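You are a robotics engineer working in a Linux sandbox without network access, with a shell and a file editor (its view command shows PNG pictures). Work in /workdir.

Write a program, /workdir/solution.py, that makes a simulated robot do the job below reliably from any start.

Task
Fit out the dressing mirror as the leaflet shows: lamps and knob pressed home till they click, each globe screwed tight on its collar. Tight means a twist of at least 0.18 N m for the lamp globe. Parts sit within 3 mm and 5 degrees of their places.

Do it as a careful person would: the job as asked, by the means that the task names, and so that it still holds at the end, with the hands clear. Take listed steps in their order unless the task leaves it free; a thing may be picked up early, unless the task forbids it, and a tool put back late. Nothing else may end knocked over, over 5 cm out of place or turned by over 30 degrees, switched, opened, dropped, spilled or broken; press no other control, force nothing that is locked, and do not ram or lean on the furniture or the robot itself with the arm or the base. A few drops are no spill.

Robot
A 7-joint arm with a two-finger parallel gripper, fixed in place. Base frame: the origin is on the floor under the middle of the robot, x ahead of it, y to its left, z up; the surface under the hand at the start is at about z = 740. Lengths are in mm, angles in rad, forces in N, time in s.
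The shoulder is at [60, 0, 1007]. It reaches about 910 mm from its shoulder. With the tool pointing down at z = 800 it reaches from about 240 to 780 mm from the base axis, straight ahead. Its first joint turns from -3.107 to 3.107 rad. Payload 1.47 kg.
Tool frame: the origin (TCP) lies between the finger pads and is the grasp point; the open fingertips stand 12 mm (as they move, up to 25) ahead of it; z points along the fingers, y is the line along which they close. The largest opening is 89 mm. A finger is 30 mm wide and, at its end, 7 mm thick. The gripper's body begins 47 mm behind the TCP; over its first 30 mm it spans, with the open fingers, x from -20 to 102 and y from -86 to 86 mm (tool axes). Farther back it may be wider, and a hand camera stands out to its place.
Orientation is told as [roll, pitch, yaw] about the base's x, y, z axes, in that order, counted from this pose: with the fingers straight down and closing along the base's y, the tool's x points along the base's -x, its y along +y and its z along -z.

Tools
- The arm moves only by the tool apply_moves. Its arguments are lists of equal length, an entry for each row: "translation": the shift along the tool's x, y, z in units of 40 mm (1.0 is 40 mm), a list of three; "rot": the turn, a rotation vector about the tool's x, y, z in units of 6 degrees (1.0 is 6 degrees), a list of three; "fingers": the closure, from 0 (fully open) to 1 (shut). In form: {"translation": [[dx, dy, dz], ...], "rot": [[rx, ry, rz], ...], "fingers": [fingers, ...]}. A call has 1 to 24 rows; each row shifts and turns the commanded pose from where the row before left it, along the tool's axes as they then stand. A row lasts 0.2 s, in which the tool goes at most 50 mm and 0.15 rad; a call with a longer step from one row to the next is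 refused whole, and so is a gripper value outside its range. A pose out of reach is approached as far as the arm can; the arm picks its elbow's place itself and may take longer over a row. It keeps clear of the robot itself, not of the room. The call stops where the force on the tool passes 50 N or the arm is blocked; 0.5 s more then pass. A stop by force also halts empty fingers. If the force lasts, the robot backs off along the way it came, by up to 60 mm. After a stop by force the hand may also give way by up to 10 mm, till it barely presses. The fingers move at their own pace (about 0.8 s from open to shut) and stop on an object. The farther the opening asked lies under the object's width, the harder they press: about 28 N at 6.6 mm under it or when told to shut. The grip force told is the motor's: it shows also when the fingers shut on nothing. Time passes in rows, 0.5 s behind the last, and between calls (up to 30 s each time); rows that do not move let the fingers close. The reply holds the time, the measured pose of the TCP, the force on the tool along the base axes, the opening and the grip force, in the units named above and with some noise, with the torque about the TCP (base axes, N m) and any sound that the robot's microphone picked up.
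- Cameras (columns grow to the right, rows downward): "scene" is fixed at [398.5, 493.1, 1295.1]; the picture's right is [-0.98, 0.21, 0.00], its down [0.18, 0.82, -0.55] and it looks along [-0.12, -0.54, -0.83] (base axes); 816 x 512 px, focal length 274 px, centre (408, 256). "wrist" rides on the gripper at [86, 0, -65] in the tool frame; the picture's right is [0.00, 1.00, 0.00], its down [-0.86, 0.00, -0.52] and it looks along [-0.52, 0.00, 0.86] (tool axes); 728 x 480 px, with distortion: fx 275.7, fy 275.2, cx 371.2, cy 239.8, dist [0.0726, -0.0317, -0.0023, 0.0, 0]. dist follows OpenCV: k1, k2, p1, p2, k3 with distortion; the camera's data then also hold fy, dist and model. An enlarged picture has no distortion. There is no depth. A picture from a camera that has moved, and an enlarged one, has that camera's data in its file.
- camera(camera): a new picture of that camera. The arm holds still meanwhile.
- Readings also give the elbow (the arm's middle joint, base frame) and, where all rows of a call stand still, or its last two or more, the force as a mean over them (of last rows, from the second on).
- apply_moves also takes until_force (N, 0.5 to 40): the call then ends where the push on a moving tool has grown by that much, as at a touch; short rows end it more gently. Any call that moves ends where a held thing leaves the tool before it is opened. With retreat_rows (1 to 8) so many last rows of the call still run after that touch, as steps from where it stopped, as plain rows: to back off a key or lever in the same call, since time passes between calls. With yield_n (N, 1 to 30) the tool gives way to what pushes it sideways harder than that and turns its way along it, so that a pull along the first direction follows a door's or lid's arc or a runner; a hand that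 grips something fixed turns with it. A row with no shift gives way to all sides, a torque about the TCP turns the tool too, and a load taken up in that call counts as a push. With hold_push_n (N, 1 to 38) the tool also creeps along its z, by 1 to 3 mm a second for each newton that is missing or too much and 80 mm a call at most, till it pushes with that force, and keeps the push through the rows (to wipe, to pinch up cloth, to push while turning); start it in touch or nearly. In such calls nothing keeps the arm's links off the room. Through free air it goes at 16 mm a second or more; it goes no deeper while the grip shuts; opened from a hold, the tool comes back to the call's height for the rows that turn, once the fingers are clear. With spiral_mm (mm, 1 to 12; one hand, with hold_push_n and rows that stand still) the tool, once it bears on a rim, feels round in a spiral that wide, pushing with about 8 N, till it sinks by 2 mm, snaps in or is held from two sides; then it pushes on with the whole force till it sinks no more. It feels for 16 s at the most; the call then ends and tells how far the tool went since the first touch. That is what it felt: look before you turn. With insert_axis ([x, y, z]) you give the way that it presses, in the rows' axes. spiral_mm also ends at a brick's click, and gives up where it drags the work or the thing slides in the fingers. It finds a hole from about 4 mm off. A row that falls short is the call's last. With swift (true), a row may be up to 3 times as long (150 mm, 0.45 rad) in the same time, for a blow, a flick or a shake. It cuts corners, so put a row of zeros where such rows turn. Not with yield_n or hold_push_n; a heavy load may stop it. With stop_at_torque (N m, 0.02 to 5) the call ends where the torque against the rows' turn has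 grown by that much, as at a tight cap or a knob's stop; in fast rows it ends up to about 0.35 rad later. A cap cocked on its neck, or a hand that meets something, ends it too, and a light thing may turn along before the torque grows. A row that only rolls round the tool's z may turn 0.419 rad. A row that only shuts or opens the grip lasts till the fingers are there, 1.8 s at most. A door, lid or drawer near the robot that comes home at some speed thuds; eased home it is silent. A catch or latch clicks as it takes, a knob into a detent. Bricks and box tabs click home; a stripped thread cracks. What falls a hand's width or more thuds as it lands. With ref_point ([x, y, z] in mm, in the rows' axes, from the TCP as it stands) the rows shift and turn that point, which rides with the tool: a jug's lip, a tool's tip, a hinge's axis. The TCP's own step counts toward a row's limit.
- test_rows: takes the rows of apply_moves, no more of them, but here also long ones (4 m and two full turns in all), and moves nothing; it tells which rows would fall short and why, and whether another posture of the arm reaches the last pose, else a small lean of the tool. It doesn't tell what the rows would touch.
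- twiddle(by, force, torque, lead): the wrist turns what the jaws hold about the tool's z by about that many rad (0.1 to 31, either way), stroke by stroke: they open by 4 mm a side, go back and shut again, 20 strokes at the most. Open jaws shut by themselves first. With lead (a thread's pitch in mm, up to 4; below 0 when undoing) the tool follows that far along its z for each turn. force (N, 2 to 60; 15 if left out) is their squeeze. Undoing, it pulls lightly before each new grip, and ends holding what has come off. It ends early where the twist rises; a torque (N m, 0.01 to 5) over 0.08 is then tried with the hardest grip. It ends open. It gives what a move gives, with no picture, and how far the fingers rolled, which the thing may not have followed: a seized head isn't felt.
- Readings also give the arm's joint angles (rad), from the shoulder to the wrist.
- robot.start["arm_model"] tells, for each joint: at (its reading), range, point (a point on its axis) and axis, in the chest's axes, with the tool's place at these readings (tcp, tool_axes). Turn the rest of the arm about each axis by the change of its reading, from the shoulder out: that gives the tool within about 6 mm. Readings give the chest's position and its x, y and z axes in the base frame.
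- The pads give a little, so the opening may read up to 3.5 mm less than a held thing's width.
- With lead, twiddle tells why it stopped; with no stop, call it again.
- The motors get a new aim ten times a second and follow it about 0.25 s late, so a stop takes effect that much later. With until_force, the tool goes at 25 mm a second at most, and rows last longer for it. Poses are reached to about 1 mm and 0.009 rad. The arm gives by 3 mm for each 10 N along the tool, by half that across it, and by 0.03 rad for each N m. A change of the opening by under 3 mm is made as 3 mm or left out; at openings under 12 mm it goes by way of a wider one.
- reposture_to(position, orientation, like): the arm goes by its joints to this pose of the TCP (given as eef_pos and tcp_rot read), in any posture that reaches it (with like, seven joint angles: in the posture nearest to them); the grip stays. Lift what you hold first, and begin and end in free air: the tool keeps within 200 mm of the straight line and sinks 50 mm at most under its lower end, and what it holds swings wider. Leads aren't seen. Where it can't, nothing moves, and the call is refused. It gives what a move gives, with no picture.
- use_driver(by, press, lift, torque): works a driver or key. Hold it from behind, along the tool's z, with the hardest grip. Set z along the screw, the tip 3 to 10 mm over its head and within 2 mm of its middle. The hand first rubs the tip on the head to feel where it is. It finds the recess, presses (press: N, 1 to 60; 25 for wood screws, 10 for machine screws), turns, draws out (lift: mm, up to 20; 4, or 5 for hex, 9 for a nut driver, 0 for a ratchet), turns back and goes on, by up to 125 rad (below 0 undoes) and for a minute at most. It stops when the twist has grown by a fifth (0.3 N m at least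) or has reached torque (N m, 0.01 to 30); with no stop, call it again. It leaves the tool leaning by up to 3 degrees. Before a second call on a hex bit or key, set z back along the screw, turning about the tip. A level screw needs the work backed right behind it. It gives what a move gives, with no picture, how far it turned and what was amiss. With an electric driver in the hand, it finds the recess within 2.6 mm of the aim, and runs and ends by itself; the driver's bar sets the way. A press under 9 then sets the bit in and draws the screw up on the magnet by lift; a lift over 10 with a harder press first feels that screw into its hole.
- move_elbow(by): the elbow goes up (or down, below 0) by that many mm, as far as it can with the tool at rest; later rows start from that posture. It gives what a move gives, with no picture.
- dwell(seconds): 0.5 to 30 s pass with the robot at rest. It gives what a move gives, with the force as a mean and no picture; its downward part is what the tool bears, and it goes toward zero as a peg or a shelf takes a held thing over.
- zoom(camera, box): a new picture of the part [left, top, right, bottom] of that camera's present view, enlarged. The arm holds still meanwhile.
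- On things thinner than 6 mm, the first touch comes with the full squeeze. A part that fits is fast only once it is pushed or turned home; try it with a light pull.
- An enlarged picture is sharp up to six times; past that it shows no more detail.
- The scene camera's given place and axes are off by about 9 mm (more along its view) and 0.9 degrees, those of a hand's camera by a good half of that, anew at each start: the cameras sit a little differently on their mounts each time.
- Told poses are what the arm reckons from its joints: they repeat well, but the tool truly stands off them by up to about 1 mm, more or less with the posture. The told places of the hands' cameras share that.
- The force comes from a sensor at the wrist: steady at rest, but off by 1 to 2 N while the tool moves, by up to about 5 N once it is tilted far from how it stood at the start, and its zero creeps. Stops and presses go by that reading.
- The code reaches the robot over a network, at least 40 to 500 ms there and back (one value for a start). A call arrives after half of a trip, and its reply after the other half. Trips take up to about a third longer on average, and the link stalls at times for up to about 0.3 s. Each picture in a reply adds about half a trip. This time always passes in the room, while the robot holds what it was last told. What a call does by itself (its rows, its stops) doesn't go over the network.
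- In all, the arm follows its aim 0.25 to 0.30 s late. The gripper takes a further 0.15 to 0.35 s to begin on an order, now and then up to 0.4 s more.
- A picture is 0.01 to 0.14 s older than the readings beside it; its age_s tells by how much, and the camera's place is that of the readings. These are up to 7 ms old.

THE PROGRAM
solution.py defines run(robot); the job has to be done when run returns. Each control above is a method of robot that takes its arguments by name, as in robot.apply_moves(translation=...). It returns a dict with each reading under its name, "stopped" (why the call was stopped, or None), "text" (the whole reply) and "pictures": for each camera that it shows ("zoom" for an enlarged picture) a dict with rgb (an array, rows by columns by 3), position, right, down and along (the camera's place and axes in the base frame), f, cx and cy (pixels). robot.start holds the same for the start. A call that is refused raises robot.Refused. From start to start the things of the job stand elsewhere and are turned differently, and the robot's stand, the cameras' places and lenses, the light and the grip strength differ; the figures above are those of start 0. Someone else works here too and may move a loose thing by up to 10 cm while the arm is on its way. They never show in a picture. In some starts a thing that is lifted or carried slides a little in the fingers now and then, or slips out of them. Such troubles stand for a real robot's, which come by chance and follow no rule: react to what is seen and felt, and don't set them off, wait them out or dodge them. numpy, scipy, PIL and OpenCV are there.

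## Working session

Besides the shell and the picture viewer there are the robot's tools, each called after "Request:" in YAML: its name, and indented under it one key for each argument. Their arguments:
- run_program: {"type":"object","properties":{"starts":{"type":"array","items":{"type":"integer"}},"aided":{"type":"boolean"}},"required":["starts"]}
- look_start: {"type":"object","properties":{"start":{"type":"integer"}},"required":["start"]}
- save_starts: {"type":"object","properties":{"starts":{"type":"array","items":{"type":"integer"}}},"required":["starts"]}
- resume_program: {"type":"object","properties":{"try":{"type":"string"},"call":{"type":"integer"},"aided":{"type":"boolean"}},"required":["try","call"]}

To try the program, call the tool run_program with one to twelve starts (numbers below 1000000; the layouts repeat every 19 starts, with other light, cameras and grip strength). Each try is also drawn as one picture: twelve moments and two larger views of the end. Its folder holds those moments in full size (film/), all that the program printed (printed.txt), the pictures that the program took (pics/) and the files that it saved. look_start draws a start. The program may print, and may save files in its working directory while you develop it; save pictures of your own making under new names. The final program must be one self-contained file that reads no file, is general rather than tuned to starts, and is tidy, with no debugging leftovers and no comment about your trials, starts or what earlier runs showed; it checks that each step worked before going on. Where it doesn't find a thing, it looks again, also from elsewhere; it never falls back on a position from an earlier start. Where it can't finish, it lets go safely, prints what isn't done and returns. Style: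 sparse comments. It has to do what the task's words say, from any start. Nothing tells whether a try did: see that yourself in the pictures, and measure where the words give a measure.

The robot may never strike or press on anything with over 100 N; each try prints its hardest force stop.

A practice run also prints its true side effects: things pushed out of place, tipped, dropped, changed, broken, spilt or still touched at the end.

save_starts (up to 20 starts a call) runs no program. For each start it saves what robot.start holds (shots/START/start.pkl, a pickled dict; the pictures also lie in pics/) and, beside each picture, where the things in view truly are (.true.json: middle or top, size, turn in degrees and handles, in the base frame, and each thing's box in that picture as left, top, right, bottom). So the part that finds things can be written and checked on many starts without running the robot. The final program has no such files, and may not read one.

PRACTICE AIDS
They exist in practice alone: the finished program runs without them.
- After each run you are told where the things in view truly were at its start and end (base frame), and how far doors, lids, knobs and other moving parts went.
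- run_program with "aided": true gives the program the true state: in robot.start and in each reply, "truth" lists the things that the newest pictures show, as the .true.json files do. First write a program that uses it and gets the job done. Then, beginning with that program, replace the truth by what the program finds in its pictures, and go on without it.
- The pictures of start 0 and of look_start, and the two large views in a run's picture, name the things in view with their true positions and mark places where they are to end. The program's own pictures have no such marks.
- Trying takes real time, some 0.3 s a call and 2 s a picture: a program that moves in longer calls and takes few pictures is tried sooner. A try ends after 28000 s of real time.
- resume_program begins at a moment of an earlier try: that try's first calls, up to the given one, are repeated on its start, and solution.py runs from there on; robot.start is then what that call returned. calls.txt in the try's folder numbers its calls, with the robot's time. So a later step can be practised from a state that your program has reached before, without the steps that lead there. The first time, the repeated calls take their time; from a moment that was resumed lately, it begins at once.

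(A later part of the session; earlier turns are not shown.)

```bash
cd /workdir; cat src/i_job.py
```

```text
# ---------------------------------------------------------------- the job

STEPS = (("collar", range(6)), ("warm", range(4)), ("daylight", (4, 5)), ("globe", range(6)), ("knob", (SHAFT,)))
SURVEY = ((-70, 220), (-70, 470), (170, 440), (170, 220), (200, 0), (170, -220), (170, -440), (-70, -470), (-70, -220))
BETWEEN = ((30, 300), (-130, 330), (30, 520), (30, -300), (-130, -330), (30, -520))
OUTSKIRTS = ((-150, 0), (-130, 330), (30, 680), (330, 330), (330, -330), (30, -680), (-130, -330))
SEARCHES = ((((0, 0),) + SURVEY, 0.75), (OUTSKIRTS, 0.75), (((30, 60), (-30, -60)) + SURVEY, 0))
ENGAGED = {"collar": 9.0, "warm": 4.5, "daylight": 4.5, "globe": 2.3, "knob": 4.0}
TIGHT = 0.3
FIRMEST = 46.0


class Stuck(Exception):
    """The job cannot go on."""


class Job:
    def __init__(self, robot):
        self.robot, self.arm, self.world = robot, Arm(robot), World()
        self.held = None
        self.strayed = None
        self.balks = self.doubts = 0

    # ---- moving and looking

    def carried(self):
        """The held part in the base frame."""
        return Part(self.held.kind, self.arm.p + self.arm.R @ self.held.p, self.arm.R @ self.held.axis)

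    def excess(self):
        """A function that tells how deep the hand and its load would lie in their surroundings at a pose."""
        around = skyline(self.world, 18)
        points = np.vstack([fingers(self.arm.width), BODY]
                           + ([self.held.shape.skin(self.held.p, self.held.axis, 40)] if self.held else []))
        return lambda p, R: around.depth(p + points @ R.T)

    def go(self, p, R=None, **options):
        if self.arm.move(p, R, **options) or norm(self.arm.p - p) > 4:
            raise Setback("the hand did not get where it was sent")

    def travel(self, p, R):
        """Up, across in free air, and straight down to a pose."""
        arm, excess = self.arm, self.excess()
        if norm(p - arm.p) < 70 and norm(rotvec(arm.R.T @ R)) < 0.4 and p[2] > arm.p[2] - 10 and excess(p, R) < 15:
            return self.go(p, R)
        if excess(*arm.aim) > -22 and arm.move(lifted(*arm.aim, excess)):
            raise Setback("the hand was stopped as it rose")
        above = lifted(p, R, excess)
        arm.fly(above, R, lambda p, R: excess(p, R) < -10)
        if norm(above - p) > 0:
            self.go(p)

    def snap(self, *balls):
        """An enlarged wrist picture that takes in some (centre, radius) balls, blind where the fingers show."""
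        arm, corners = self.arm, []
        for centre, size in balls:
            x = ((centre - arm.p) @ arm.R - CAMERA) @ CAMERA_AXES
            corners += [PICTURE / 2 + FOCAL * (x[:2] + way * size * norm(x) / x[2]) / x[2] for way in (-1, 1)]
        low, high = np.min(corners, 0), np.max(corners, 0)
        size = PICTURE * np.clip(((high - low) / PICTURE).max(), 1 / 5, 1 / 1.3)
        corner = np.clip((low + high - size) / 2, 0, PICTURE - size)
        reply = self.robot.zoom(camera="wrist", box=[int(c) for c in np.r_[corner, corner + size]])
        view = View(reply["pictures"]["zoom"], arm.mount)
        for finger in np.split(fingers(arm.width), 2):
            view.blind |= hull(view.blind.shape, view.pixels(arm.p + finger @ arm.R.T))
        if self.held:
            load = self.carried()
            view.blind |= hull(view.blind.shape, view.pixels(load.shape.skin(load.p, load.axis, 7)))
        debug_view(self, view, reply)  #DEBUG
        return view

    def look(self, p, distance, size, side=0.0, lean=0.0):
        """A picture of the things round p, from as near the wished side and lean as the arm can manage."""
        excess, poses = self.excess(), []
        for turned, leant in grid(np.arange(-3, 5) * math.pi / 4, [0, 0.25, 0.5]):
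            pose = viewpoint(p, distance, bearing(p) + side + turned, lean + leant)
            poses.append((strain(*pose, (0,)) + 0.7 * abs(turned) + 3 * leant + max(excess(*pose) + 20, 0), pose))
        for cost, pose in sorted(poses, key=lambda option: option[0])[:3]:
            if cost < 30:
                try:
                    self.travel(*pose)
                    return [self.snap((p, size))]
                except Setback:
                    self.check_hold()
        return []

    # ---- finding things

    def fit_frame(self, views, mount=None):
        world = self.world
        for reach in (20, 6):
            sightings = sight_sockets(views, world.frame, [world.mark(i) for i in range(SHAFT)], reach)
            if len({tuple(xy) for _, xy, _, _ in sightings}) < 4:
                return False
            world.frame, misses = adjust(world.frame, sightings, mount)
        note("frame", world.frame.centre, world.frame.yaw / DEG, self.arm.mount, len(misses), np.percentile(misses, [50, 80, 100]))  #DEBUG
        return np.percentile(misses, 80) < 1.2

    def find_frame(self):
        """Spots the frame, first with the scene camera, and gives a wrist picture of it."""
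        world = self.world
        yaws = np.arange(0, 360, 3) * DEG if world.frame is None else world.frame.yaw + np.arange(-60, 61, 3) * DEG
        frame, quality = spot_frame(View(self.robot.camera(camera="scene")["pictures"]["scene"]), yaws)
        places = [frame.centre] if quality > 0.15 else [world.frame.centre] if world.frame else []
        for place in places + [at_height(SHOULDER + 550 * flat(bearing(self.arm.p) + a), DECK) for a in (0, 0.6, -0.6, 1.2, -1.2)]:
            for view in self.look(place, 310, 170):
                frame, quality = spot_frame(view, yaws)
                if quality > 0.2:
                    world.frame = frame
                    return [view]
        raise Stuck("the mirror frame is not to be seen")

    def refind_frame(self):
        for _ in range(3):
            if self.fit_frame(self.find_frame() + self.look(self.world.frame.centre, 290, 170, lean=0.4)):
                return
        raise Stuck("the sockets are not to be seen")

    def sweep(self, spots):
        frame = self.world.frame
        ahead = frame.yaw + round(wrap(bearing(frame.centre) - frame.yaw) / (math.pi / 2)) * math.pi / 2
        places = [Slab(frame.centre, ahead).point(xy, TABLE) for xy in spots]
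        return [view for p in places for view in self.look(p, 330, 175, wrap(ahead - bearing(p)) / 2)]

    def get_bearings(self):
        """Finds the frame, calibrates the wrist camera on its sockets and surveys the table."""
        world = self.world
        for _ in range(3):
            views = self.find_frame()
            for side, lean in ((-1.5, 0), (1.5, 0), (0, 0.6)):
                views += self.look(world.frame.centre, 290, 160, side, lean)
            views += self.sweep(SURVEY)
            self.fit_frame(views, self.arm.mount)
            world.chart(views)
            socket = min((world.seat(i, RIM) for i in range(SHAFT)), key=lambda p: abs(radius(p) - 580))
            near = [view for side, lean in ((0, 0.6), (-1.5, -0.3), (0, -0.3), (1.5, -0.3))
                    for view in self.look(socket, 175, 55, side, lean)]
            if self.fit_frame(views + near, self.arm.mount):
                self.restock(views)
                if any(len(world.stock(kind)) < len(numbers) for kind, numbers in STEPS):
                    self.restock(self.sweep(BETWEEN) + views)
                return
        raise Stuck("the camera cannot be calibrated on the sockets")

    def restock(self, views, on_frame=False):
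        """Brings the list of loose parts up to date with what the pictures show."""
        world, known = self.world, []
        for part in world.parts:
            if best_views(world, views, part.p, 2 * part.shape.size):
                again = resettle(world, views, part)
                if again is None or again.score < CREDIBLE:
                    note("gone", part.kind, part.p, again and again.score)  #DEBUG
                    continue
                part.p, part.axis, part.score = again.p, again.axis, again.score
            known.append(part)

        def allowed(p):
            return world.may_hold(p) and (on_frame or not world.frame.covers(p)) and any(shows(v, p, 30) for v in views)

        world.parts = find_parts(world, views, allowed, known)
        debug_stock(self, views, known)  #DEBUG

    def search(self, kind):
        """The loose parts of a kind; looks where one strayed, and ever wider while there is none."""
        world = self.world
        if self.strayed is not None:
            place, self.strayed = at_height(self.strayed, BOARD), None
            if world.frame.covers(place, 120):
                self.refind_frame()
            self.restock(self.look(place, 300, 160) + self.look(place, 280, 150, lean=0.45), on_frame=True)
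        for spots, sure in SEARCHES:
            if any(part.score > sure for part in world.stock(kind)):
                break
            self.refind_frame()
            self.restock(self.sweep(spots), on_frame=True)
        if not world.stock(kind):
            raise Stuck(f"no loose {kind} is to be found")
        return world.stock(kind)

    def effort(self, part):
        """The cost of taking a part; one that lies on the frame is in the way and goes first."""
        grasp = plan_grasp(self.world, part)
        doubt = 3 * len(part.failed) + 100 * max(0.9 - part.score, 0)
        return (grasp.cost if grasp else 60) + doubt - 20 * self.world.frame.covers(part.p)

    # ---- taking and holding

    def grasp(self, part, views=()):
        """Shuts the fingers on a part, after a last look from the hover."""
        world, arm = self.world, self.arm
        grasp = plan_grasp(world, part)
        for _ in range(3):
            if grasp is None:
                part.failed += (DOWN,)
                raise Setback(f"there is no room to take the {part.kind}")
            arm.grip(grasp.opening + 8)
            self.travel(grasp.above(HOVER), grasp.R)
            views = [*views[:1], self.snap((part.p, 36))]
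            again = resettle(world, views, part)
            debug_fit(self, views[-1], again, "hover")  #DEBUG
            if again is None or likeness(views[-1:], part.kind, again.p, again.axis) < 0.4:
                part.failed += (grasp.R,)
                raise Setback(f"the {part.kind} does not show under the hand")
            part.p, part.axis = again.p, again.axis
            before, grasp = grasp, plan_grasp(world, part, grasp.R)
            if grasp and norm(rotvec(before.R.T @ grasp.R)) < 0.3:
                break
        else:
            raise Setback(f"no grasp on the {part.kind} holds up")
        note("grasp", part.kind, part.p, tilt(part.axis) / DEG, "cost", grasp.cost, "pitch", math.asin(grasp.R[2, 0]) / DEG, grasp.width, grasp.opening, (part.p - grasp.p) @ grasp.R)  #DEBUG
        part.failed += (grasp.R,)
        self.go(grasp.above(HOVER - 10), grasp.R, opening=grasp.opening)
        if arm.move(grasp.p, step=3, until_force=5):
            note("touch", arm.p - grasp.p)  #DEBUG
            if arm.p[2] > grasp.p[2] + 2:
                raise Setback(f"the fingers met something beside the {part.kind}")
            arm.move(arm.p + 0.7 * UP)
        arm.grip(0)
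        note("shut", arm.width, arm.last["wrist_force"])  #DEBUG
        if not (40 if part.kind == "globe" else 12) < arm.width < grasp.width + 3:
            arm.grip(grasp.opening)
            if part.kind == "globe":
                world.parts.remove(part)
                self.strayed = part.p
            raise Setback(f"the fingers missed the {part.kind}")
        self.held = Part(part.kind, (part.p - arm.p) @ arm.R * [1, 0, 1], part.axis @ arm.R)
        return grasp

    def pick(self, part):
        world, arm = self.world, self.arm
        others = [x for x in world.parts if x is not part]
        views = self.look(part.p, 225, 80)
        if part.failed:
            views += self.look(part.p, 200, 70, 1.5 * (-1) ** len(part.failed), 0.4)
        self.restock(views)
        twins = [x for x in world.parts if x.kind == part.kind and x not in others]
        if not twins:
            self.strayed = part.p
            raise Setback(f"the {part.kind} is not where it was")
        part = min(twins, key=lambda x: norm(x.p - part.p))
        grasp = self.grasp(part, views)
        if world.frame.covers(part.p) and arm.move(grasp.above(8), step=1.5, until_force=5) and arm.width > 10:
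            self.let_go()
            raise Setback(f"that {part.kind} is fast on the frame")
        world.parts.remove(part)
        self.go(grasp.above(HOVER), step=15)
        if arm.width < grasp.width - 3.5:
            self.gauge(self.snap((self.carried().p, 34)))

    def check_hold(self):
        if self.held and (self.arm.width < 10 or self.arm.stopped):
            self.arm.grip(0)
        if self.held and self.arm.width < 10:
            kind, self.strayed, self.held = self.held.kind, self.carried().p, None
            raise Setback(f"the {kind} slipped from the fingers")

    def gauge(self, view):
        """Measures how the held part lies in the fingers."""
        self.check_hold()
        arm, load, view = self.arm, self.carried(), copy.copy(view)
        view.blind = np.zeros_like(view.blind)
        swung = [turn(arm.R[:, 1] * angle * DEG) @ load.axis for angle in (0, -12, 12, -25, 25)]
        least = 0.6
        for axes, reach in ((swung, 7), (EVERY_WAY, 16)):
            guesses = [(load.p, load.axis)] + guess_poses(view, load.shape, load.p, axes, reach, 3)
            fits = [fit([view], load.shape, p, axis, True, 0.05) for p, axis in guesses]
            scores = [support([view], load.shape, *pose) / USUAL_SUPPORT[load.kind] for pose in fits]
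            p, axis = fits[int(np.argmax(scores + np.eye(len(fits))[0] * 0.08))]
            debug_fit(self, view, Part(load.kind, p, axis, max(scores)), "held")  #DEBUG
            note("held", (p - arm.p) @ arm.R - self.held.p, upright_pitch(self.held.axis) / DEG, upright_pitch(axis @ arm.R) / DEG, (axis @ arm.R)[1] / DEG, scores)  #DEBUG
            if max(scores) > least:
                self.held.p, self.held.axis = (p - arm.p) @ arm.R, axis @ arm.R
                if load.kind == "collar" and self.held.axis[2] > 0:
                    self.held.axis = -self.held.axis
                least = max(scores) + 0.2
            if max(scores) > 0.85:
                break

    def let_go(self):
        self.arm.grip(self.arm.width + 11)
        self.held = None

    def lay_down(self):
        """Lays the held part on a free spot, so that it can be taken in a better way."""
        world, arm, before = self.world, self.arm, None
        for _ in range(4):
            pose = plan_laying(world, self.held, arm.width, arm.p, before)
            if pose is None:
                raise Setback("there is no free spot within reach")
            p, R = pose
            if before is not None and norm(rotvec(before[1].T @ R)) < 0.3 and norm(before[0] - p) < 25:
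                break
            self.travel(p + HOVER * UP, R)
            self.gauge(self.snap((self.carried().p, 34)))
            before = pose
        self.travel(p + 30 * UP, R)
        stopped = arm.move(p - 0.7 * UP, step=2.5, until_force=4)
        self.check_hold()
        note("lay", stopped, arm.p - p, self.carried(), math.asin(R[2, 0]) / DEG)  #DEBUG
        if stopped and arm.p[2] > p[2] + 2.5:
            self.restock(self.look(self.carried().p * [1, 1, 0] + BOARD * UP, 260, 110))
            raise Setback("the spot is not free")
        world.parts.append(self.carried())
        self.let_go()
        self.go(arm.aim[0] + HOVER * UP)

    # ---- fitting

    def sight_seat(self, view, number):
        """The middle of a seat as the picture shows it."""
        shape, z = self.world.mark(number)
        expected = self.world.seat(number, z)
        guesses = [expected] + [p for _, p in scan(view, shape, expected, UP, 7)]
        places = [fit([view], shape, p, UP, height=5)[0] for p in guesses]
        score, p = max(((support([view], shape, p, UP), p) for p in places), key=lambda found: found[0])
        note("seat", p - expected, score)  #DEBUG
        debug_fit(self, view, (shape, p, UP), "seat")  #DEBUG
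        if score < 0.33 or norm(p - expected) > 2:
            self.refind_frame()
            if norm(self.world.seat(number, z) - expected) > 1.5:
                raise Setback("the frame has moved")
        return p if score > 0.33 and norm(p - expected) < 3.5 else expected

    def peer(self, seat, R):
        """Hovers with the load over a seat, drawn back till both show in one picture."""
        arm, held = self.arm, self.held
        p = seat + (held.shape.below(UP) + (60 if held.kind == "globe" else 42)) * UP - R @ held.p
        back = -np.cross(UP, R[:, 1])

        def elevations(points):
            return np.arctan2(points[:, 0] - CAMERA[0], points[:, 2] - CAMERA[2])

        screen = elevations(np.vstack([fingers(arm.width), held.shape.skin(held.p, held.axis, 7)])).max()
        while elevations((seat + circle(15, 0, 12)[0] - p) @ R).min() < screen and len(postures(p + 5 * back, R)[0]):
            p = p + 5 * back
        self.travel(p + max(self.excess()(p, R), 0) * UP, R)
        return self.snap((self.carried().p, held.shape.size + 7), (seat, 24))

    def insert(self, number):
        """Lowers the held part onto its seat; gives the seat's middle, or None if the part sits badly in the hand."""
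        world, arm, held = self.world, self.arm, self.held
        entry = (SHAFT_TOP if number == SHAFT else RIM) + held.shape.below(UP)
        seat, R = world.seat(number, RIM), None
        for attempt in range(3):
            pose = plan_seating(world, held, arm.width, at_height(seat, SEATED[held.kind]), R)
            if pose is None:
                return None
            R, view = pose[1], self.peer(seat, pose[1])
            self.gauge(view)
            if regrasps(held.kind, held.axis, 7):
                return None
            seat = self.sight_seat(view, number)
            p, R = plan_seating(world, held, arm.width, at_height(seat, SEATED[held.kind]), R) or (None, None)
            room = 0 if p is None else entry - (p + R @ held.p)[2]
            if room < 3.5:
                return None
            self.travel(p + (room + 35) * UP, R)
            arm.sounds = ""
            if not arm.move(p + (room + 3) * UP, step=5, until_force=6):
                arm.move(p, step=1.2, until_force=7)
            engaged = entry - min(ENGAGED[held.kind], room - 1)
            note("insert", held.kind, number, "room", room, "depth", entry - self.carried().p[2], "off", (arm.p - p)[:2], arm.last["wrist_force"], bool(arm.last["stopped"]), arm.sounds)  #DEBUG
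            if engaged < self.carried().p[2] < entry + 4 and arm.width > 10:
                arm.move(p, step=0.4, wobble=1.2, until_force=10)
                note("  wobble depth", entry - self.carried().p[2], "off", (arm.p - p)[:2], bool(arm.last["stopped"]), arm.sounds)  #DEBUG
            if engaged < self.carried().p[2] < entry + 4 and arm.width > 10 and attempt:
                arm.move(arm.aim[0], hold_push_n=9, spiral_mm=3, insert_axis=(-UP @ arm.R).tolist())
                note("  spiral depth", entry - self.carried().p[2], "off", (arm.p - p)[:2], arm.last["stopped"], arm.sounds)  #DEBUG
            self.check_hold()
            if self.carried().p[2] < engaged:
                return (seat + at_height(self.carried().p, seat[2])) / 2
            self.go(arm.aim[0] + 30 * UP)
        raise Setback(f"the {held.kind} does not go onto its seat")

    def inspect(self, kind, seat, high=3.5):
        """Checks, from several sides if need be, that a part stands upright on a seat and not too high."""
        goal = at_height(seat, SEATED[kind])
        shape, origin = RING if kind == "collar" else SHAPES[kind], goal
        if kind in LAMPS:
            shape, origin = LIT_SOCKET, at_height(seat, RIM)
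        for side in (None, 1.5, -1.5):
            for view in [self.snap((goal, 36))] if side is None else self.look(goal, 190, 45, side, 0.5):
                score, rise, shift = max((support([view], shape, origin + [*shift, rise], UP) - 0.03 * norm(shift), rise, tuple(shift))
                                         for rise in np.arange(-3, 14) for shift in np.vstack([[0, 0], 0.7 * CORNERS]))
                note("inspect", kind, score / USUAL_SUPPORT[kind], rise, shift)  #DEBUG
                debug_fit(self, view, (shape, origin + [*shift, rise], UP), "insp")  #DEBUG
                if score > 0.55 * USUAL_SUPPORT[kind] and rise < high:
                    return True
        return False

    def press(self, kind, seat):
        """Presses a lamp or the knob with the shut fingertips until it clicks."""
        arm = self.arm
        p = at_height(seat, SEATED[kind] + SHAPES[kind].profile[:, 1].max() + tip(0))
        arm.grip(0)
        excess = self.excess()
        R = min((hand(bearing(p) + side) for side in np.arange(12) * 30 * DEG),
                key=lambda R: strain(p, R) + abs(R[:, 1] @ flat(bearing(p))) + excess(p + 15 * UP, R) / 10)
        self.travel(p + 15 * UP, R)
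        self.go(p + 4 * UP, step=5, until_force=10)
        zero, load, touch = arm.force, np.zeros(3), arm.aim[0]
        while "snap" not in arm.sounds and load[2] < FIRMEST and arm.p[2] > p[2] - 3 and not arm.stopped:
            # The arm yields outward under load, so the push slants inward and gives way to any side force.
            push = -UP - 0.4 * flat(bearing(p))
            if load[2] < 2:
                push, touch = -UP, arm.aim[0]
            depth = np.clip((FIRMEST + 2 - load[2]) / 3, 0.7, 3)
            arm.move(arm.aim[0] + depth * push + 0.4 * at_height(load, 0), step=1.5, until_force=25)
            load = arm.force - zero
            note("  push", arm.aim[0] - p, arm.p - p, load, arm.sounds)  #DEBUG
        note("press", "%.0f" % load[2], arm.sounds, arm.stopped)  #DEBUG
        arm.move(touch, step=2.5)
        arm.move(p + HOVER * UP)
        return "snap" in arm.sounds

    def screw(self, globe):
        """Turns a globe that rests on a socket's thread until it is tight."""
        arm, seat = self.arm, globe.p
        if not self.held:
            self.grasp(globe)
        p = at_height(seat, self.carried().p[2] + tip(arm.width) - 8)
        self.held = None
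        if norm((arm.p - seat)[:2]) > 1.5 or tilt(-arm.R[:, 2]) > 3 * DEG:
            arm.grip(arm.width + 14)
            self.go(p, hand(heading(arm.R[:, 0])), step=10)
        for _ in range(3):
            reply = arm.read(self.robot.twiddle(by=25, force=15, torque=TIGHT, lead=2))
            note("twiddle", arm.p - seat, arm.width, {k: reply.get(k) for k in ("stopped", "fingers rolled", "strokes")}, arm.sounds)  #DEBUG
            if reply["stopped"]:
                break
        arm.aim = arm.p, arm.R
        arm.grip(66)
        arm.move(arm.aim[0] + 55 * UP)
        return "torque" in str(reply["stopped"])

    def secure(self, part):
        """Makes a part that stands on its seat fast and tells whether it is."""
        arm, kind, seat = self.arm, part.kind, part.p
        if kind == "globe":
            return self.screw(part) and self.inspect(kind, seat)
        if self.held:
            self.let_go()
            arm.move(arm.aim[0] + (HOVER + 8) * UP)
        if kind == "collar":
            return self.inspect(kind, seat)
        return "snap" in arm.sounds or (self.inspect(kind, seat, 12) and self.press(kind, seat))

    def place(self, kind, number):
        """Gets a part onto a seat, taking it anew as often as need be, and gives it as it stands there."""
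        world = self.world
        for _ in range(5):
            self.check_hold()
            if not self.held:
                parts, seat = self.search(kind), world.seat(number, SEATED[kind])
                for part in parts if self.doubts < 3 else []:
                    if norm((part.p - seat)[:2]) < 3 and part.p[2] < seat[2] + 8 and tilt(part.axis) < 10 * DEG:
                        part.p, part.axis = seat, UP
                        return part
                self.pick(min(parts, key=self.effort))
                self.balks = self.doubts = 0
            self.balks += 1
            seat = None if self.balks > 2 or regrasps(kind, self.held.axis, 7) else self.insert(number)
            if seat is not None:
                world.parts.append(Part(kind, at_height(seat, SEATED[kind]), UP))
                return world.parts[-1]
            self.lay_down()
        raise Setback(f"the {kind} does not sit well in the hand")

    def install(self, kind, number):
        world = self.world
        self.arm.sounds, self.doubts = "", 0
        for _ in range(12):
            try:
                part = self.place(kind, number)
                self.strayed, self.doubts = part.p, self.doubts + 1
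                if not self.secure(part):
                    raise Setback(f"the {kind} is not home")
                self.strayed = None
                world.parts.remove(part)
                return world.fitted[number].append(kind)
            except (Setback, self.robot.Refused) as trouble:
                print(f"Trying again: {trouble}")
                note("TROUBLE", trouble)  #DEBUG
                debug_trouble(self)  #DEBUG
        raise Stuck(f"the {kind} could not be fitted")

    def withdraw(self):
        arm = self.arm
        try:
            self.check_hold()
            if self.held:
                self.lay_down()
        except (Setback, self.robot.Refused):
            if self.held:
                arm.move(at_height(arm.p, BOARD), step=4, until_force=4)
                self.let_go()
        arm.move(arm.aim[0] + max(self.excess()(*arm.aim) + 100, 0) * UP)

    def undone(self):
        return [f"{kind} on {'the shaft' if number == SHAFT else f'socket {number + 1}'}"
                for kind, numbers in STEPS for number in numbers if kind not in self.world.fitted[number]]


def run(robot):
    job = Job(robot)
    try:
        if not debug_resume(job):  #DEBUG
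            job.get_bearings()  #DEDENT
        for kind, numbers in STEPS:
            for number in numbers:
                if debug_skip(job, kind, number): continue  #DEBUG
                job.install(kind, number)
    except (Stuck, Setback, robot.Refused) as trouble:
        print(f"Stopping: {trouble}")
    finally: debug_end(job)  #DEBUG
    job.withdraw()
    print("Not done: " + ", ".join(job.undone()) if job.undone() else "The mirror is fitted out.")
```

```bash
cd /workdir; cat src/a_base.py src/b_arm.py src/c_view.py src/d_frame.py
```

```text
"""Fits out the dressing mirror: collars, warm lamps, daylight lamps, globes, knob."""
import copy
import math
from dataclasses import dataclass

import cv2
import numpy as np
from scipy.ndimage import minimum_filter1d
from scipy.optimize import least_squares
from scipy.spatial.transform import Rotation

UP = np.array([0.0, 0.0, 1.0])
DEG = math.pi / 180
TABLE, BOARD, DECK, RIM = 740.0, 748.0, 768.0, 786.0


class Setback(Exception):
    """A step went wrong in a way that another attempt may mend."""


def norm(v):
    return np.linalg.norm(v, axis=-1)


def unit(v):
    v = np.asarray(v, float)
    return v / (norm(v)[..., None] + 1e-12)


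def turn(v):
    return cv2.Rodrigues(np.asarray(v, float))[0]


def rotvec(R):
    return Rotation.from_matrix(R).as_rotvec()


def flat(angle):
    return np.array([math.cos(angle), math.sin(angle), 0.0])


def heading(v):
    return math.atan2(v[1], v[0])


def wrap(angle):
    return (angle + math.pi) % math.tau - math.pi


def tilt(axis):
    return math.acos(np.clip(axis[2], -1, 1))


def leaning(angle, toward):
    return math.cos(angle) * UP + math.sin(angle) * flat(toward)


def basis(axis):
    x = unit(np.cross([0.31, 0.9, 0.3], axis))
    return np.stack([x, np.cross(axis, x), axis], 1)


def grid(*axes):
    return np.stack(np.meshgrid(*axes, indexing="ij"), -1).reshape(-1, len(axes)).astype(float)


def at_height(p, z):
    return np.array([p[0], p[1], z])


# ---------------------------------------------------------------- arm

DOWN = np.diag([-1.0, 1.0, -1.0])
SHOULDER = np.array([60.0, 0.0, 1007.0])
LIMITS = np.array([[-3.05, 3.05], [-2.02, 2.05], [-3.05, 3.05], [-0.05, 3.155],
                   [-3.05, 3.05], [-1.655, 3.1], [-3.05, 3.05]])
WIDEST = 88.9


def bearing(p):
    return heading(p - SHOULDER)


def radius(p):
    return norm((p - SHOULDER)[..., :2])


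def hand(side, pitch=0.0):
    """Tool axes with the camera toward the heading `side`, raised by `pitch`."""
    return turn([0, 0, side + math.pi]) @ DOWN @ turn([0, pitch, 0])


def tip(opening):
    """How far the fingertips stand ahead of the TCP."""
    return math.sqrt(55 ** 2 - (opening / 2 - 9) ** 2) - 30.04


def postures(p, R):
    """Elbow-up joint solutions for a tool pose, sampled over the last joint, best first."""
    q7 = np.tile(np.arange(-2.9, 2.91, 0.04), 2)
    branch = np.repeat([1, -1], len(q7) // 2)
    c7, s7, z = np.cos(q7)[:, None], np.sin(q7)[:, None], R[:, 2]
    axis6 = -s7 * R[:, 0] - c7 * R[:, 1]
    wrist = p + 76 * (s7 * R[:, 1] - c7 * R[:, 0]) - 247 * z - SHOULDER
    bend = (norm(wrist) ** 2 - 297.67 ** 2 - 351.16 ** 2) / (2 * 297.67 * 351.16)
    wrist = unit(wrist)
    q4 = 0.3998 + np.arccos(np.clip(bend, -1, 1))
    lift = np.arctan2(52.5 + 351.16 * np.sin(q4 - 0.2225), 293 + 351.16 * np.cos(q4 - 0.2225))
    along = (wrist * axis6).sum(1)
    across = axis6 - along[:, None] * wrist
    c = -along / np.tan(q4 - lift) / (norm(across) + 1e-9)
    s = branch * np.sqrt(np.maximum(1 - c * c, 0))
    sag = c[:, None] * unit(across) + s[:, None] * np.cross(wrist, unit(across))
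    cl, sl, c4, s4 = (f(a)[:, None] for a in (lift, q4) for f in (np.cos, np.sin))
    x3, y3, z3 = sl * wrist + cl * sag, np.cross(wrist, sag), cl * wrist - sl * sag
    x4, forearm = c4 * x3 - s4 * z3, s4 * x3 + c4 * z3
    q5 = np.arctan2(-(axis6 * x4).sum(1), (axis6 * y3).sum(1))
    q6 = np.arctan2(np.cross(axis6, forearm) @ z, forearm @ z)
    Q = np.vstack([np.stack([np.arctan2(k * z3[:, 1], k * z3[:, 0]), k * np.arccos(np.clip(z3[:, 2], -1, 1)),
                             np.arctan2(k * y3[:, 2], -k * x3[:, 2]), q4, q5, q6, q7], 1) for k in (1, -1)])
    swivel = np.tile(np.arccos(np.clip(-sag[:, 2] / norm(wrist[:, :2]), -1, 1)), 2)
    room = np.minimum(Q - LIMITS[:, 0], LIMITS[:, 1] - Q).min(1)
    cost = (2 * swivel ** 2 + 0.3 * Q[:, 2] ** 2 + 0.15 * Q[:, 4] ** 2 + 30 * np.maximum(0.6 - Q[:, 5], 0) ** 2
            + 20 * np.maximum(0.4 - room, 0) ** 2 + 14 * np.maximum(np.abs(Q[:, 3] - 1.7) - 0.75, 0) ** 2
            + 20 * np.maximum(-0.15 - Q[:, 1], 0) ** 2)
    ok = np.tile((np.abs(bend) < 1) & (np.abs(c) < 1), 2)
    ok &= (room > 0.12) & (swivel < 0.9) & (np.abs(Q[:, 2]) < 1.9) & (np.abs(Q[:, 3] - 1.75) < 1.15) & (Q[:, 5] > 0.15)
    order = np.argsort(cost[ok])
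    return Q[ok][order], cost[ok][order]


class Arm:
    def __init__(self, robot):
        self.robot = robot
        start, model = robot.start, robot.start["arm_model"]
        axes, origin = np.array(start["chest axes"]).T, np.array(start["chest position"])
        self.rest = np.array(model["at"])
        self.pivots = np.array(model["point"]) @ axes.T + origin
        self.hinges = unit(np.array(model["axis"]) @ axes.T)
        self.tool = axes @ model["tcp"] + origin, turn(rotvec(axes @ np.array(model["tool_axes"]).T))
        self.mount = np.zeros(7)
        self.closure = 0.0
        self.sounds = ""
        self.read(start)
        self.aim = self.p, self.R

    def read(self, reply):
        self.p = np.array(reply["eef_pos"], float) - self.mount[6] * UP
        self.R = Rotation.from_euler("xyz", reply["tcp_rot"]).as_matrix() @ DOWN
        self.q = np.array(reply["joint angles"])
        self.force = np.array(reply["wrist_force"], float)
        self.width, self.stopped = reply["width"], reply.get("stopped")
        self.last = reply  #DEBUG
        debug_reply(reply)  #DEBUG
        self.sounds += str(reply.get("heard") or "")
        return reply

    def forward(self, q):
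        """Tool place, tool axes and the Jacobian (turns weighted as 100 mm per rad)."""
        R, t, pivots, hinges = np.eye(3), np.zeros(3), np.empty((7, 3)), np.empty((7, 3))
        for i in range(7):
            pivots[i], hinges[i] = R @ self.pivots[i] + t, R @ self.hinges[i]
            R = R @ turn(self.hinges[i] * (q[i] - self.rest[i]))
            t = pivots[i] - R @ self.pivots[i]
        p = R @ self.tool[0] + t
        return p, R @ self.tool[1], np.vstack([np.cross(hinges, p - pivots).T, 100 * hinges.T])

    def move(self, p, R=None, opening=None, step=40.0, wobble=0.0, **options):
        """Moves the commanded pose along a line, or a helix round it; tells whether it was stopped on the way."""
        p0, R0 = self.aim
        R = R0 if R is None else R
        if opening is not None:
            self.closure = float(np.clip(1 - opening / WIDEST, 0, 1))
        spin = rotvec(R0.T @ R)
        n = max(1, math.ceil(norm(p - p0) / step), math.ceil(norm(spin) / 0.13))
        path = np.linspace(p0, p, n + 1)
        path[1:-1] += wobble * np.array([flat(0.8 * i) for i in range(n + 1)])[1:-1]
        shifts = [(shift @ R0 @ turn(spin * i / n) / 40).tolist() for i, shift in enumerate(np.diff(path, axis=0))]
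        for i in range(0, n, 24):
            rows = shifts[i:i + 24]
            reply = self.read(self.robot.apply_moves(translation=rows, rot=[(spin / n / (6 * DEG)).tolist()] * len(rows),
                                                     fingers=[self.closure] * len(rows), **options))
            if reply["stopped"]:
                self.aim = self.p, self.R
                return True
        self.aim = (p, R) if options or norm(self.p - p) < 5 else (self.p, self.R)
        return False

    def grip(self, opening):
        self.move(self.aim[0], opening=opening)

    def route(self, start, end, clear, stride, depth=0):
        """Postures to pass through so that the tool keeps near the straight line and `clear` holds."""
        shares = np.linspace(0, 1, 13)[:, None]
        poses = [self.forward(q)[:2] for q in start + shares * (end - start)]
        path = np.array([p for p, _ in poses])
        line = path[0] + shares * (path[-1] - path[0])
        free = all(clear(p, R) for p, R in poses[1:-1])
        straight = path[:, 2].min() > line[:, 2].min() - 25 and norm(path - line).max() < 130
        if depth > 2 or (free and straight and np.abs(end - start).max() < stride):
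            return [end]
        q = (start + end) / 2
        q[1] -= 0.0 if free else 0.1
        return self.route(start, q, clear, stride, depth + 1) + self.route(q, end, clear, stride, depth + 1)

    def jump(self, p, R, q):
        angles = Rotation.from_matrix(R @ DOWN).as_euler("xyz")
        told = p + self.mount[6] * UP
        reply = self.read(self.robot.reposture_to(position=told.tolist(), orientation=angles.tolist(), like=q.tolist()))
        if reply["stopped"]:
            self.aim = self.p, self.R
            raise Setback("the arm was stopped on its way")
        self.aim = p, R

    def fly(self, p, R, clear):
        """Goes by the joints to a pose in free air."""
        Q, cost = postures(p, R)
        for stride in (2.8, 1.2, 1.2, 0.8) if len(Q) else ():
            q = Q[np.argmin(cost + 0.03 * ((Q - self.q) ** 2).sum(1))]
            try:
                for via in self.route(self.q, q, clear, stride)[:-1]:
                    self.jump(*self.forward(via)[:2], via)
                return self.jump(p, R, q)
            except self.robot.Refused as refusal:
                note('REFUSED', stride, self.q, q, self.route(self.q, q, clear, stride))  #DEBUG
                if stride < 2:
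                    cost = cost + 2 * (norm(Q - q) < 0.4)
                    self.move(at_height(SHOULDER, max(self.p[2], 960)) + 480 * flat(bearing(self.p)))
        raise Setback("the arm finds no way there")


# ---------------------------------------------------------------- pictures

CAMERA = np.array([86.0, 0.0, -65.0])
CAMERA_AXES = np.array([[0, 1, 0], [-0.8567, 0, -0.5157], [-0.5157, 0, 0.8567]]).T
PICTURE, FOCAL = np.array([728.0, 480.0]), 276.0
SIGHT = 13 * DEG


def viewpoint(target, distance, side, lean):
    """Tool pose that shows `target` above the fingers, along a ray that leans toward `side`."""
    R = hand(side, lean + SIGHT)
    return target + distance * leaning(-lean, side) - R @ CAMERA, R


def sample(image, u):
    flat_u = u.reshape(-1, 2).astype(np.float32)
    count = len(flat_u)
    rows = np.vstack([flat_u, np.zeros((-count % 1024 or 1024, 2), np.float32)]).reshape(-1, 1024, 2)
    values = cv2.remap(image, rows, None, cv2.INTER_LINEAR, borderMode=cv2.BORDER_REPLICATE)
    return values.reshape(-1, *image.shape[2:])[:count].reshape(u.shape[:-1] + image.shape[2:])


def blur(image, sigma):
    return cv2.GaussianBlur(image, (0, 0), sigma)


class View:
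    """A pinhole picture; `mount` corrects the camera's told place, its axes and the arm's told height."""

    def __init__(self, picture, mount=np.zeros(7)):
        self.rgb, self.mount = picture["rgb"], mount
        self.size = np.array(self.rgb.shape[1::-1])
        self.place = np.array(picture["position"], float)
        self.axes = turn(rotvec(np.array([picture["right"], picture["down"], picture["along"]], float).T))
        self.f, self.centre = picture["f"], np.array([picture["cx"], picture["cy"]]) - 0.5
        self.log = blur(np.log(self.rgb.astype(np.float32) + 25), 0.7)
        self.blind = np.zeros(self.rgb.shape[:2], np.uint8)
        self.fields = {}

    @property
    def eye(self):
        return self.place + self.axes @ self.mount[:3] - self.mount[6] * UP

    def local(self, points):
        return (points - self.eye) @ (self.axes @ turn(self.mount[3:6] / 200))

    def pixels(self, points):
        X = self.local(points)
        return X[..., :2] / np.maximum(X[..., 2:], 1) * self.f + self.centre

    def scale(self, p):
        return self.f / max(self.local(p)[2], 1)

    def inside(self, u, margin=3):
        return ((u > margin) & (u < self.size - 1 - margin)).all(-1) & (sample(self.blind, u) == 0)

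    def field(self, shrink=1):
        """Sharp edges as doubled-angle unit vectors, whatever their contrast."""
        if shrink not in self.fields:
            image = cv2.resize(self.log, None, fx=1 / shrink, fy=1 / shrink, interpolation=cv2.INTER_AREA)
            gx, gy = cv2.Scharr(image, -1, 1, 0, scale=1 / 32), cv2.Scharr(image, -1, 0, 1, scale=1 / 32)
            xx, yy, xy = (blur((a * b).mean(2), 0.5) for a, b in ((gx, gx), (gy, gy), (gx, gy)))
            sharp = np.maximum((gx * (gx - blur(gx, 2)) + gy * (gy - blur(gy, 2))).mean(2), 0)
            floor = 6 * np.median(sharp) + 0.003 ** 2 + 0.25 * cv2.dilate(sharp, np.ones((5, 5)))
            share = 1.25 * sharp / (sharp + floor) / (xx + yy + 1e-9)
            self.fields[shrink] = np.dstack([xx - yy, 2 * xy]) * share[..., None]
        return self.fields[shrink]

    def ground(self, u, z):
        """Where the rays through pixels meet the height z."""
        u = (np.asarray(u, float) - self.centre) / self.f
        rays = np.concatenate([u, np.ones_like(u[..., :1])], -1) @ (self.axes @ turn(self.mount[3:6] / 200)).T
        return self.eye + rays * (z - self.eye[2]) / np.minimum(rays[..., 2:], -0.05)


class Sheet:
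    """A square-celled map of a level plane."""

    def __init__(self, low, high, cell):
        self.low, self.cell = np.array(low[:2], float), cell
        self.shape = tuple(np.ceil((np.array(high[:2]) - self.low) / cell).astype(int)[::-1])

    def cells(self, points):
        return (points[..., :2] - self.low) / self.cell

    def index(self, points):
        cells = np.clip(self.cells(points) + 0.5, 0, np.array(self.shape[::-1]) - 1).astype(int)
        return cells[..., 1], cells[..., 0]

    def point(self, cell, z):
        return np.r_[self.low + np.array(cell) * self.cell, z]

    def points(self, z):
        rows, columns = np.indices(self.shape)
        return np.dstack([self.low[0] + columns * self.cell, self.low[1] + rows * self.cell, np.full(self.shape, z)])

    def unfold(self, view, z):
        """The picture laid onto the plane at height z, and where it covers it."""
        u = view.pixels(self.points(z))
        return sample(view.log, u), view.inside(u)


# ---------------------------------------------------------------- the frame

SEATS = np.array([[-80, -115], [-80, 115], [80, -115], [80, 115], [0, -115], [0, 115], [-94.5, 0]])
SHAFT, SHAFT_TOP = 6, 780.0
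SEATED = {"collar": 772.0, "warm": 792.5, "daylight": 792.5, "globe": 801.5, "knob": 778.0}


@dataclass
class Slab:
    """A level rectangle, given by the middle of its top; the frame's own x points away from the knob."""
    centre: np.ndarray
    yaw: float
    half: tuple = (120, 150)

    def point(self, xy, z):
        return at_height(self.centre + turn(self.yaw * UP)[:, :2] @ xy, z)

    def covers(self, points, margin=0.0):
        own = (points - self.centre) @ turn(self.yaw * UP)[:, :2]
        return (np.abs(own) < np.add(self.half, margin)).all(-1)


def spot_frame(view, yaws=np.arange(0, 360, 3) * DEG):
    """Rough pose of the pink border round the glass, and how clearly it shows."""
    sheet = Sheet((-100, -900), (1100, 900), 5)
    image, seen = sheet.unfold(view, DECK)
    pink = image @ [1, -1.8, 0.8]
    if seen.sum() < 3000:
        return None, 0
    pink = np.where(seen, np.clip((pink - np.median(pink[seen]) - 0.1) * 15, -1, 1), 0).astype(np.float32)
    offsets = Sheet((-220, -220), (221, 221), 5).points(0)
    best = None, 0
    for yaw in yaws:
        x, y, _ = np.moveaxis(offsets @ turn(yaw * UP), -1, 0)
        border = (np.abs(x) < 120) & (np.abs(y) < 150) & ~((np.abs(x - 20) < 87) & (np.abs(y) < 77))
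        rest = (np.abs(x) < 140) & (np.abs(y) < 170) & ~border
        match = cv2.filter2D(pink, -1, (border / border.sum() - rest / rest.sum()) / 2, borderType=cv2.BORDER_CONSTANT)
        _, top, _, cell = cv2.minMaxLoc(match)
        if top > best[1]:
            best = Slab(sheet.point(cell, DECK), wrap(yaw)), top
    return best


def sight_sockets(views, frame, marks, reach):
    """For every socket that shows near its expected place: the view, its place on the frame and its pixel."""
    sightings = []
    for view in views:
        for xy, (shape, z) in zip(SEATS[:SHAFT], marks):
            p = frame.point(xy, z)
            for _, p in scan(view, shape, p, UP, reach) if shows(view, p, 20) else []:
                p, _ = fit([view], shape, p, UP, height=1e3, reaches=(1.5, 0.8, 0.5))
                if support([view], shape, p, UP) > 0.3:
                    sightings.append((view, xy, z, view.pixels(p)))
    return sightings


def adjust(frame, sightings, mount=None):
    """Fits the frame, and the camera's mount if one is given, to sightings; also gives their misses in mm."""
    def posed(x):
        if mount is not None:
            mount[:] = x[3:]
        return Slab(at_height(x, DECK), x[2] / 100)

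    def misses(x):
        slab = posed(x)
        return np.array([(view.pixels(slab.point(xy, z)) - u) / view.scale(slab.point(xy, z))
                         for view, xy, z, u in sightings])

    x = np.r_[frame.centre[:2], 100 * frame.yaw, [] if mount is None else mount]
    for scale in (3, 0.5):
        x = least_squares(lambda x: np.r_[misses(x).ravel(), 0.05 * x[3:]], x, loss="cauchy", f_scale=scale).x
    return posed(x), norm(misses(x))
```

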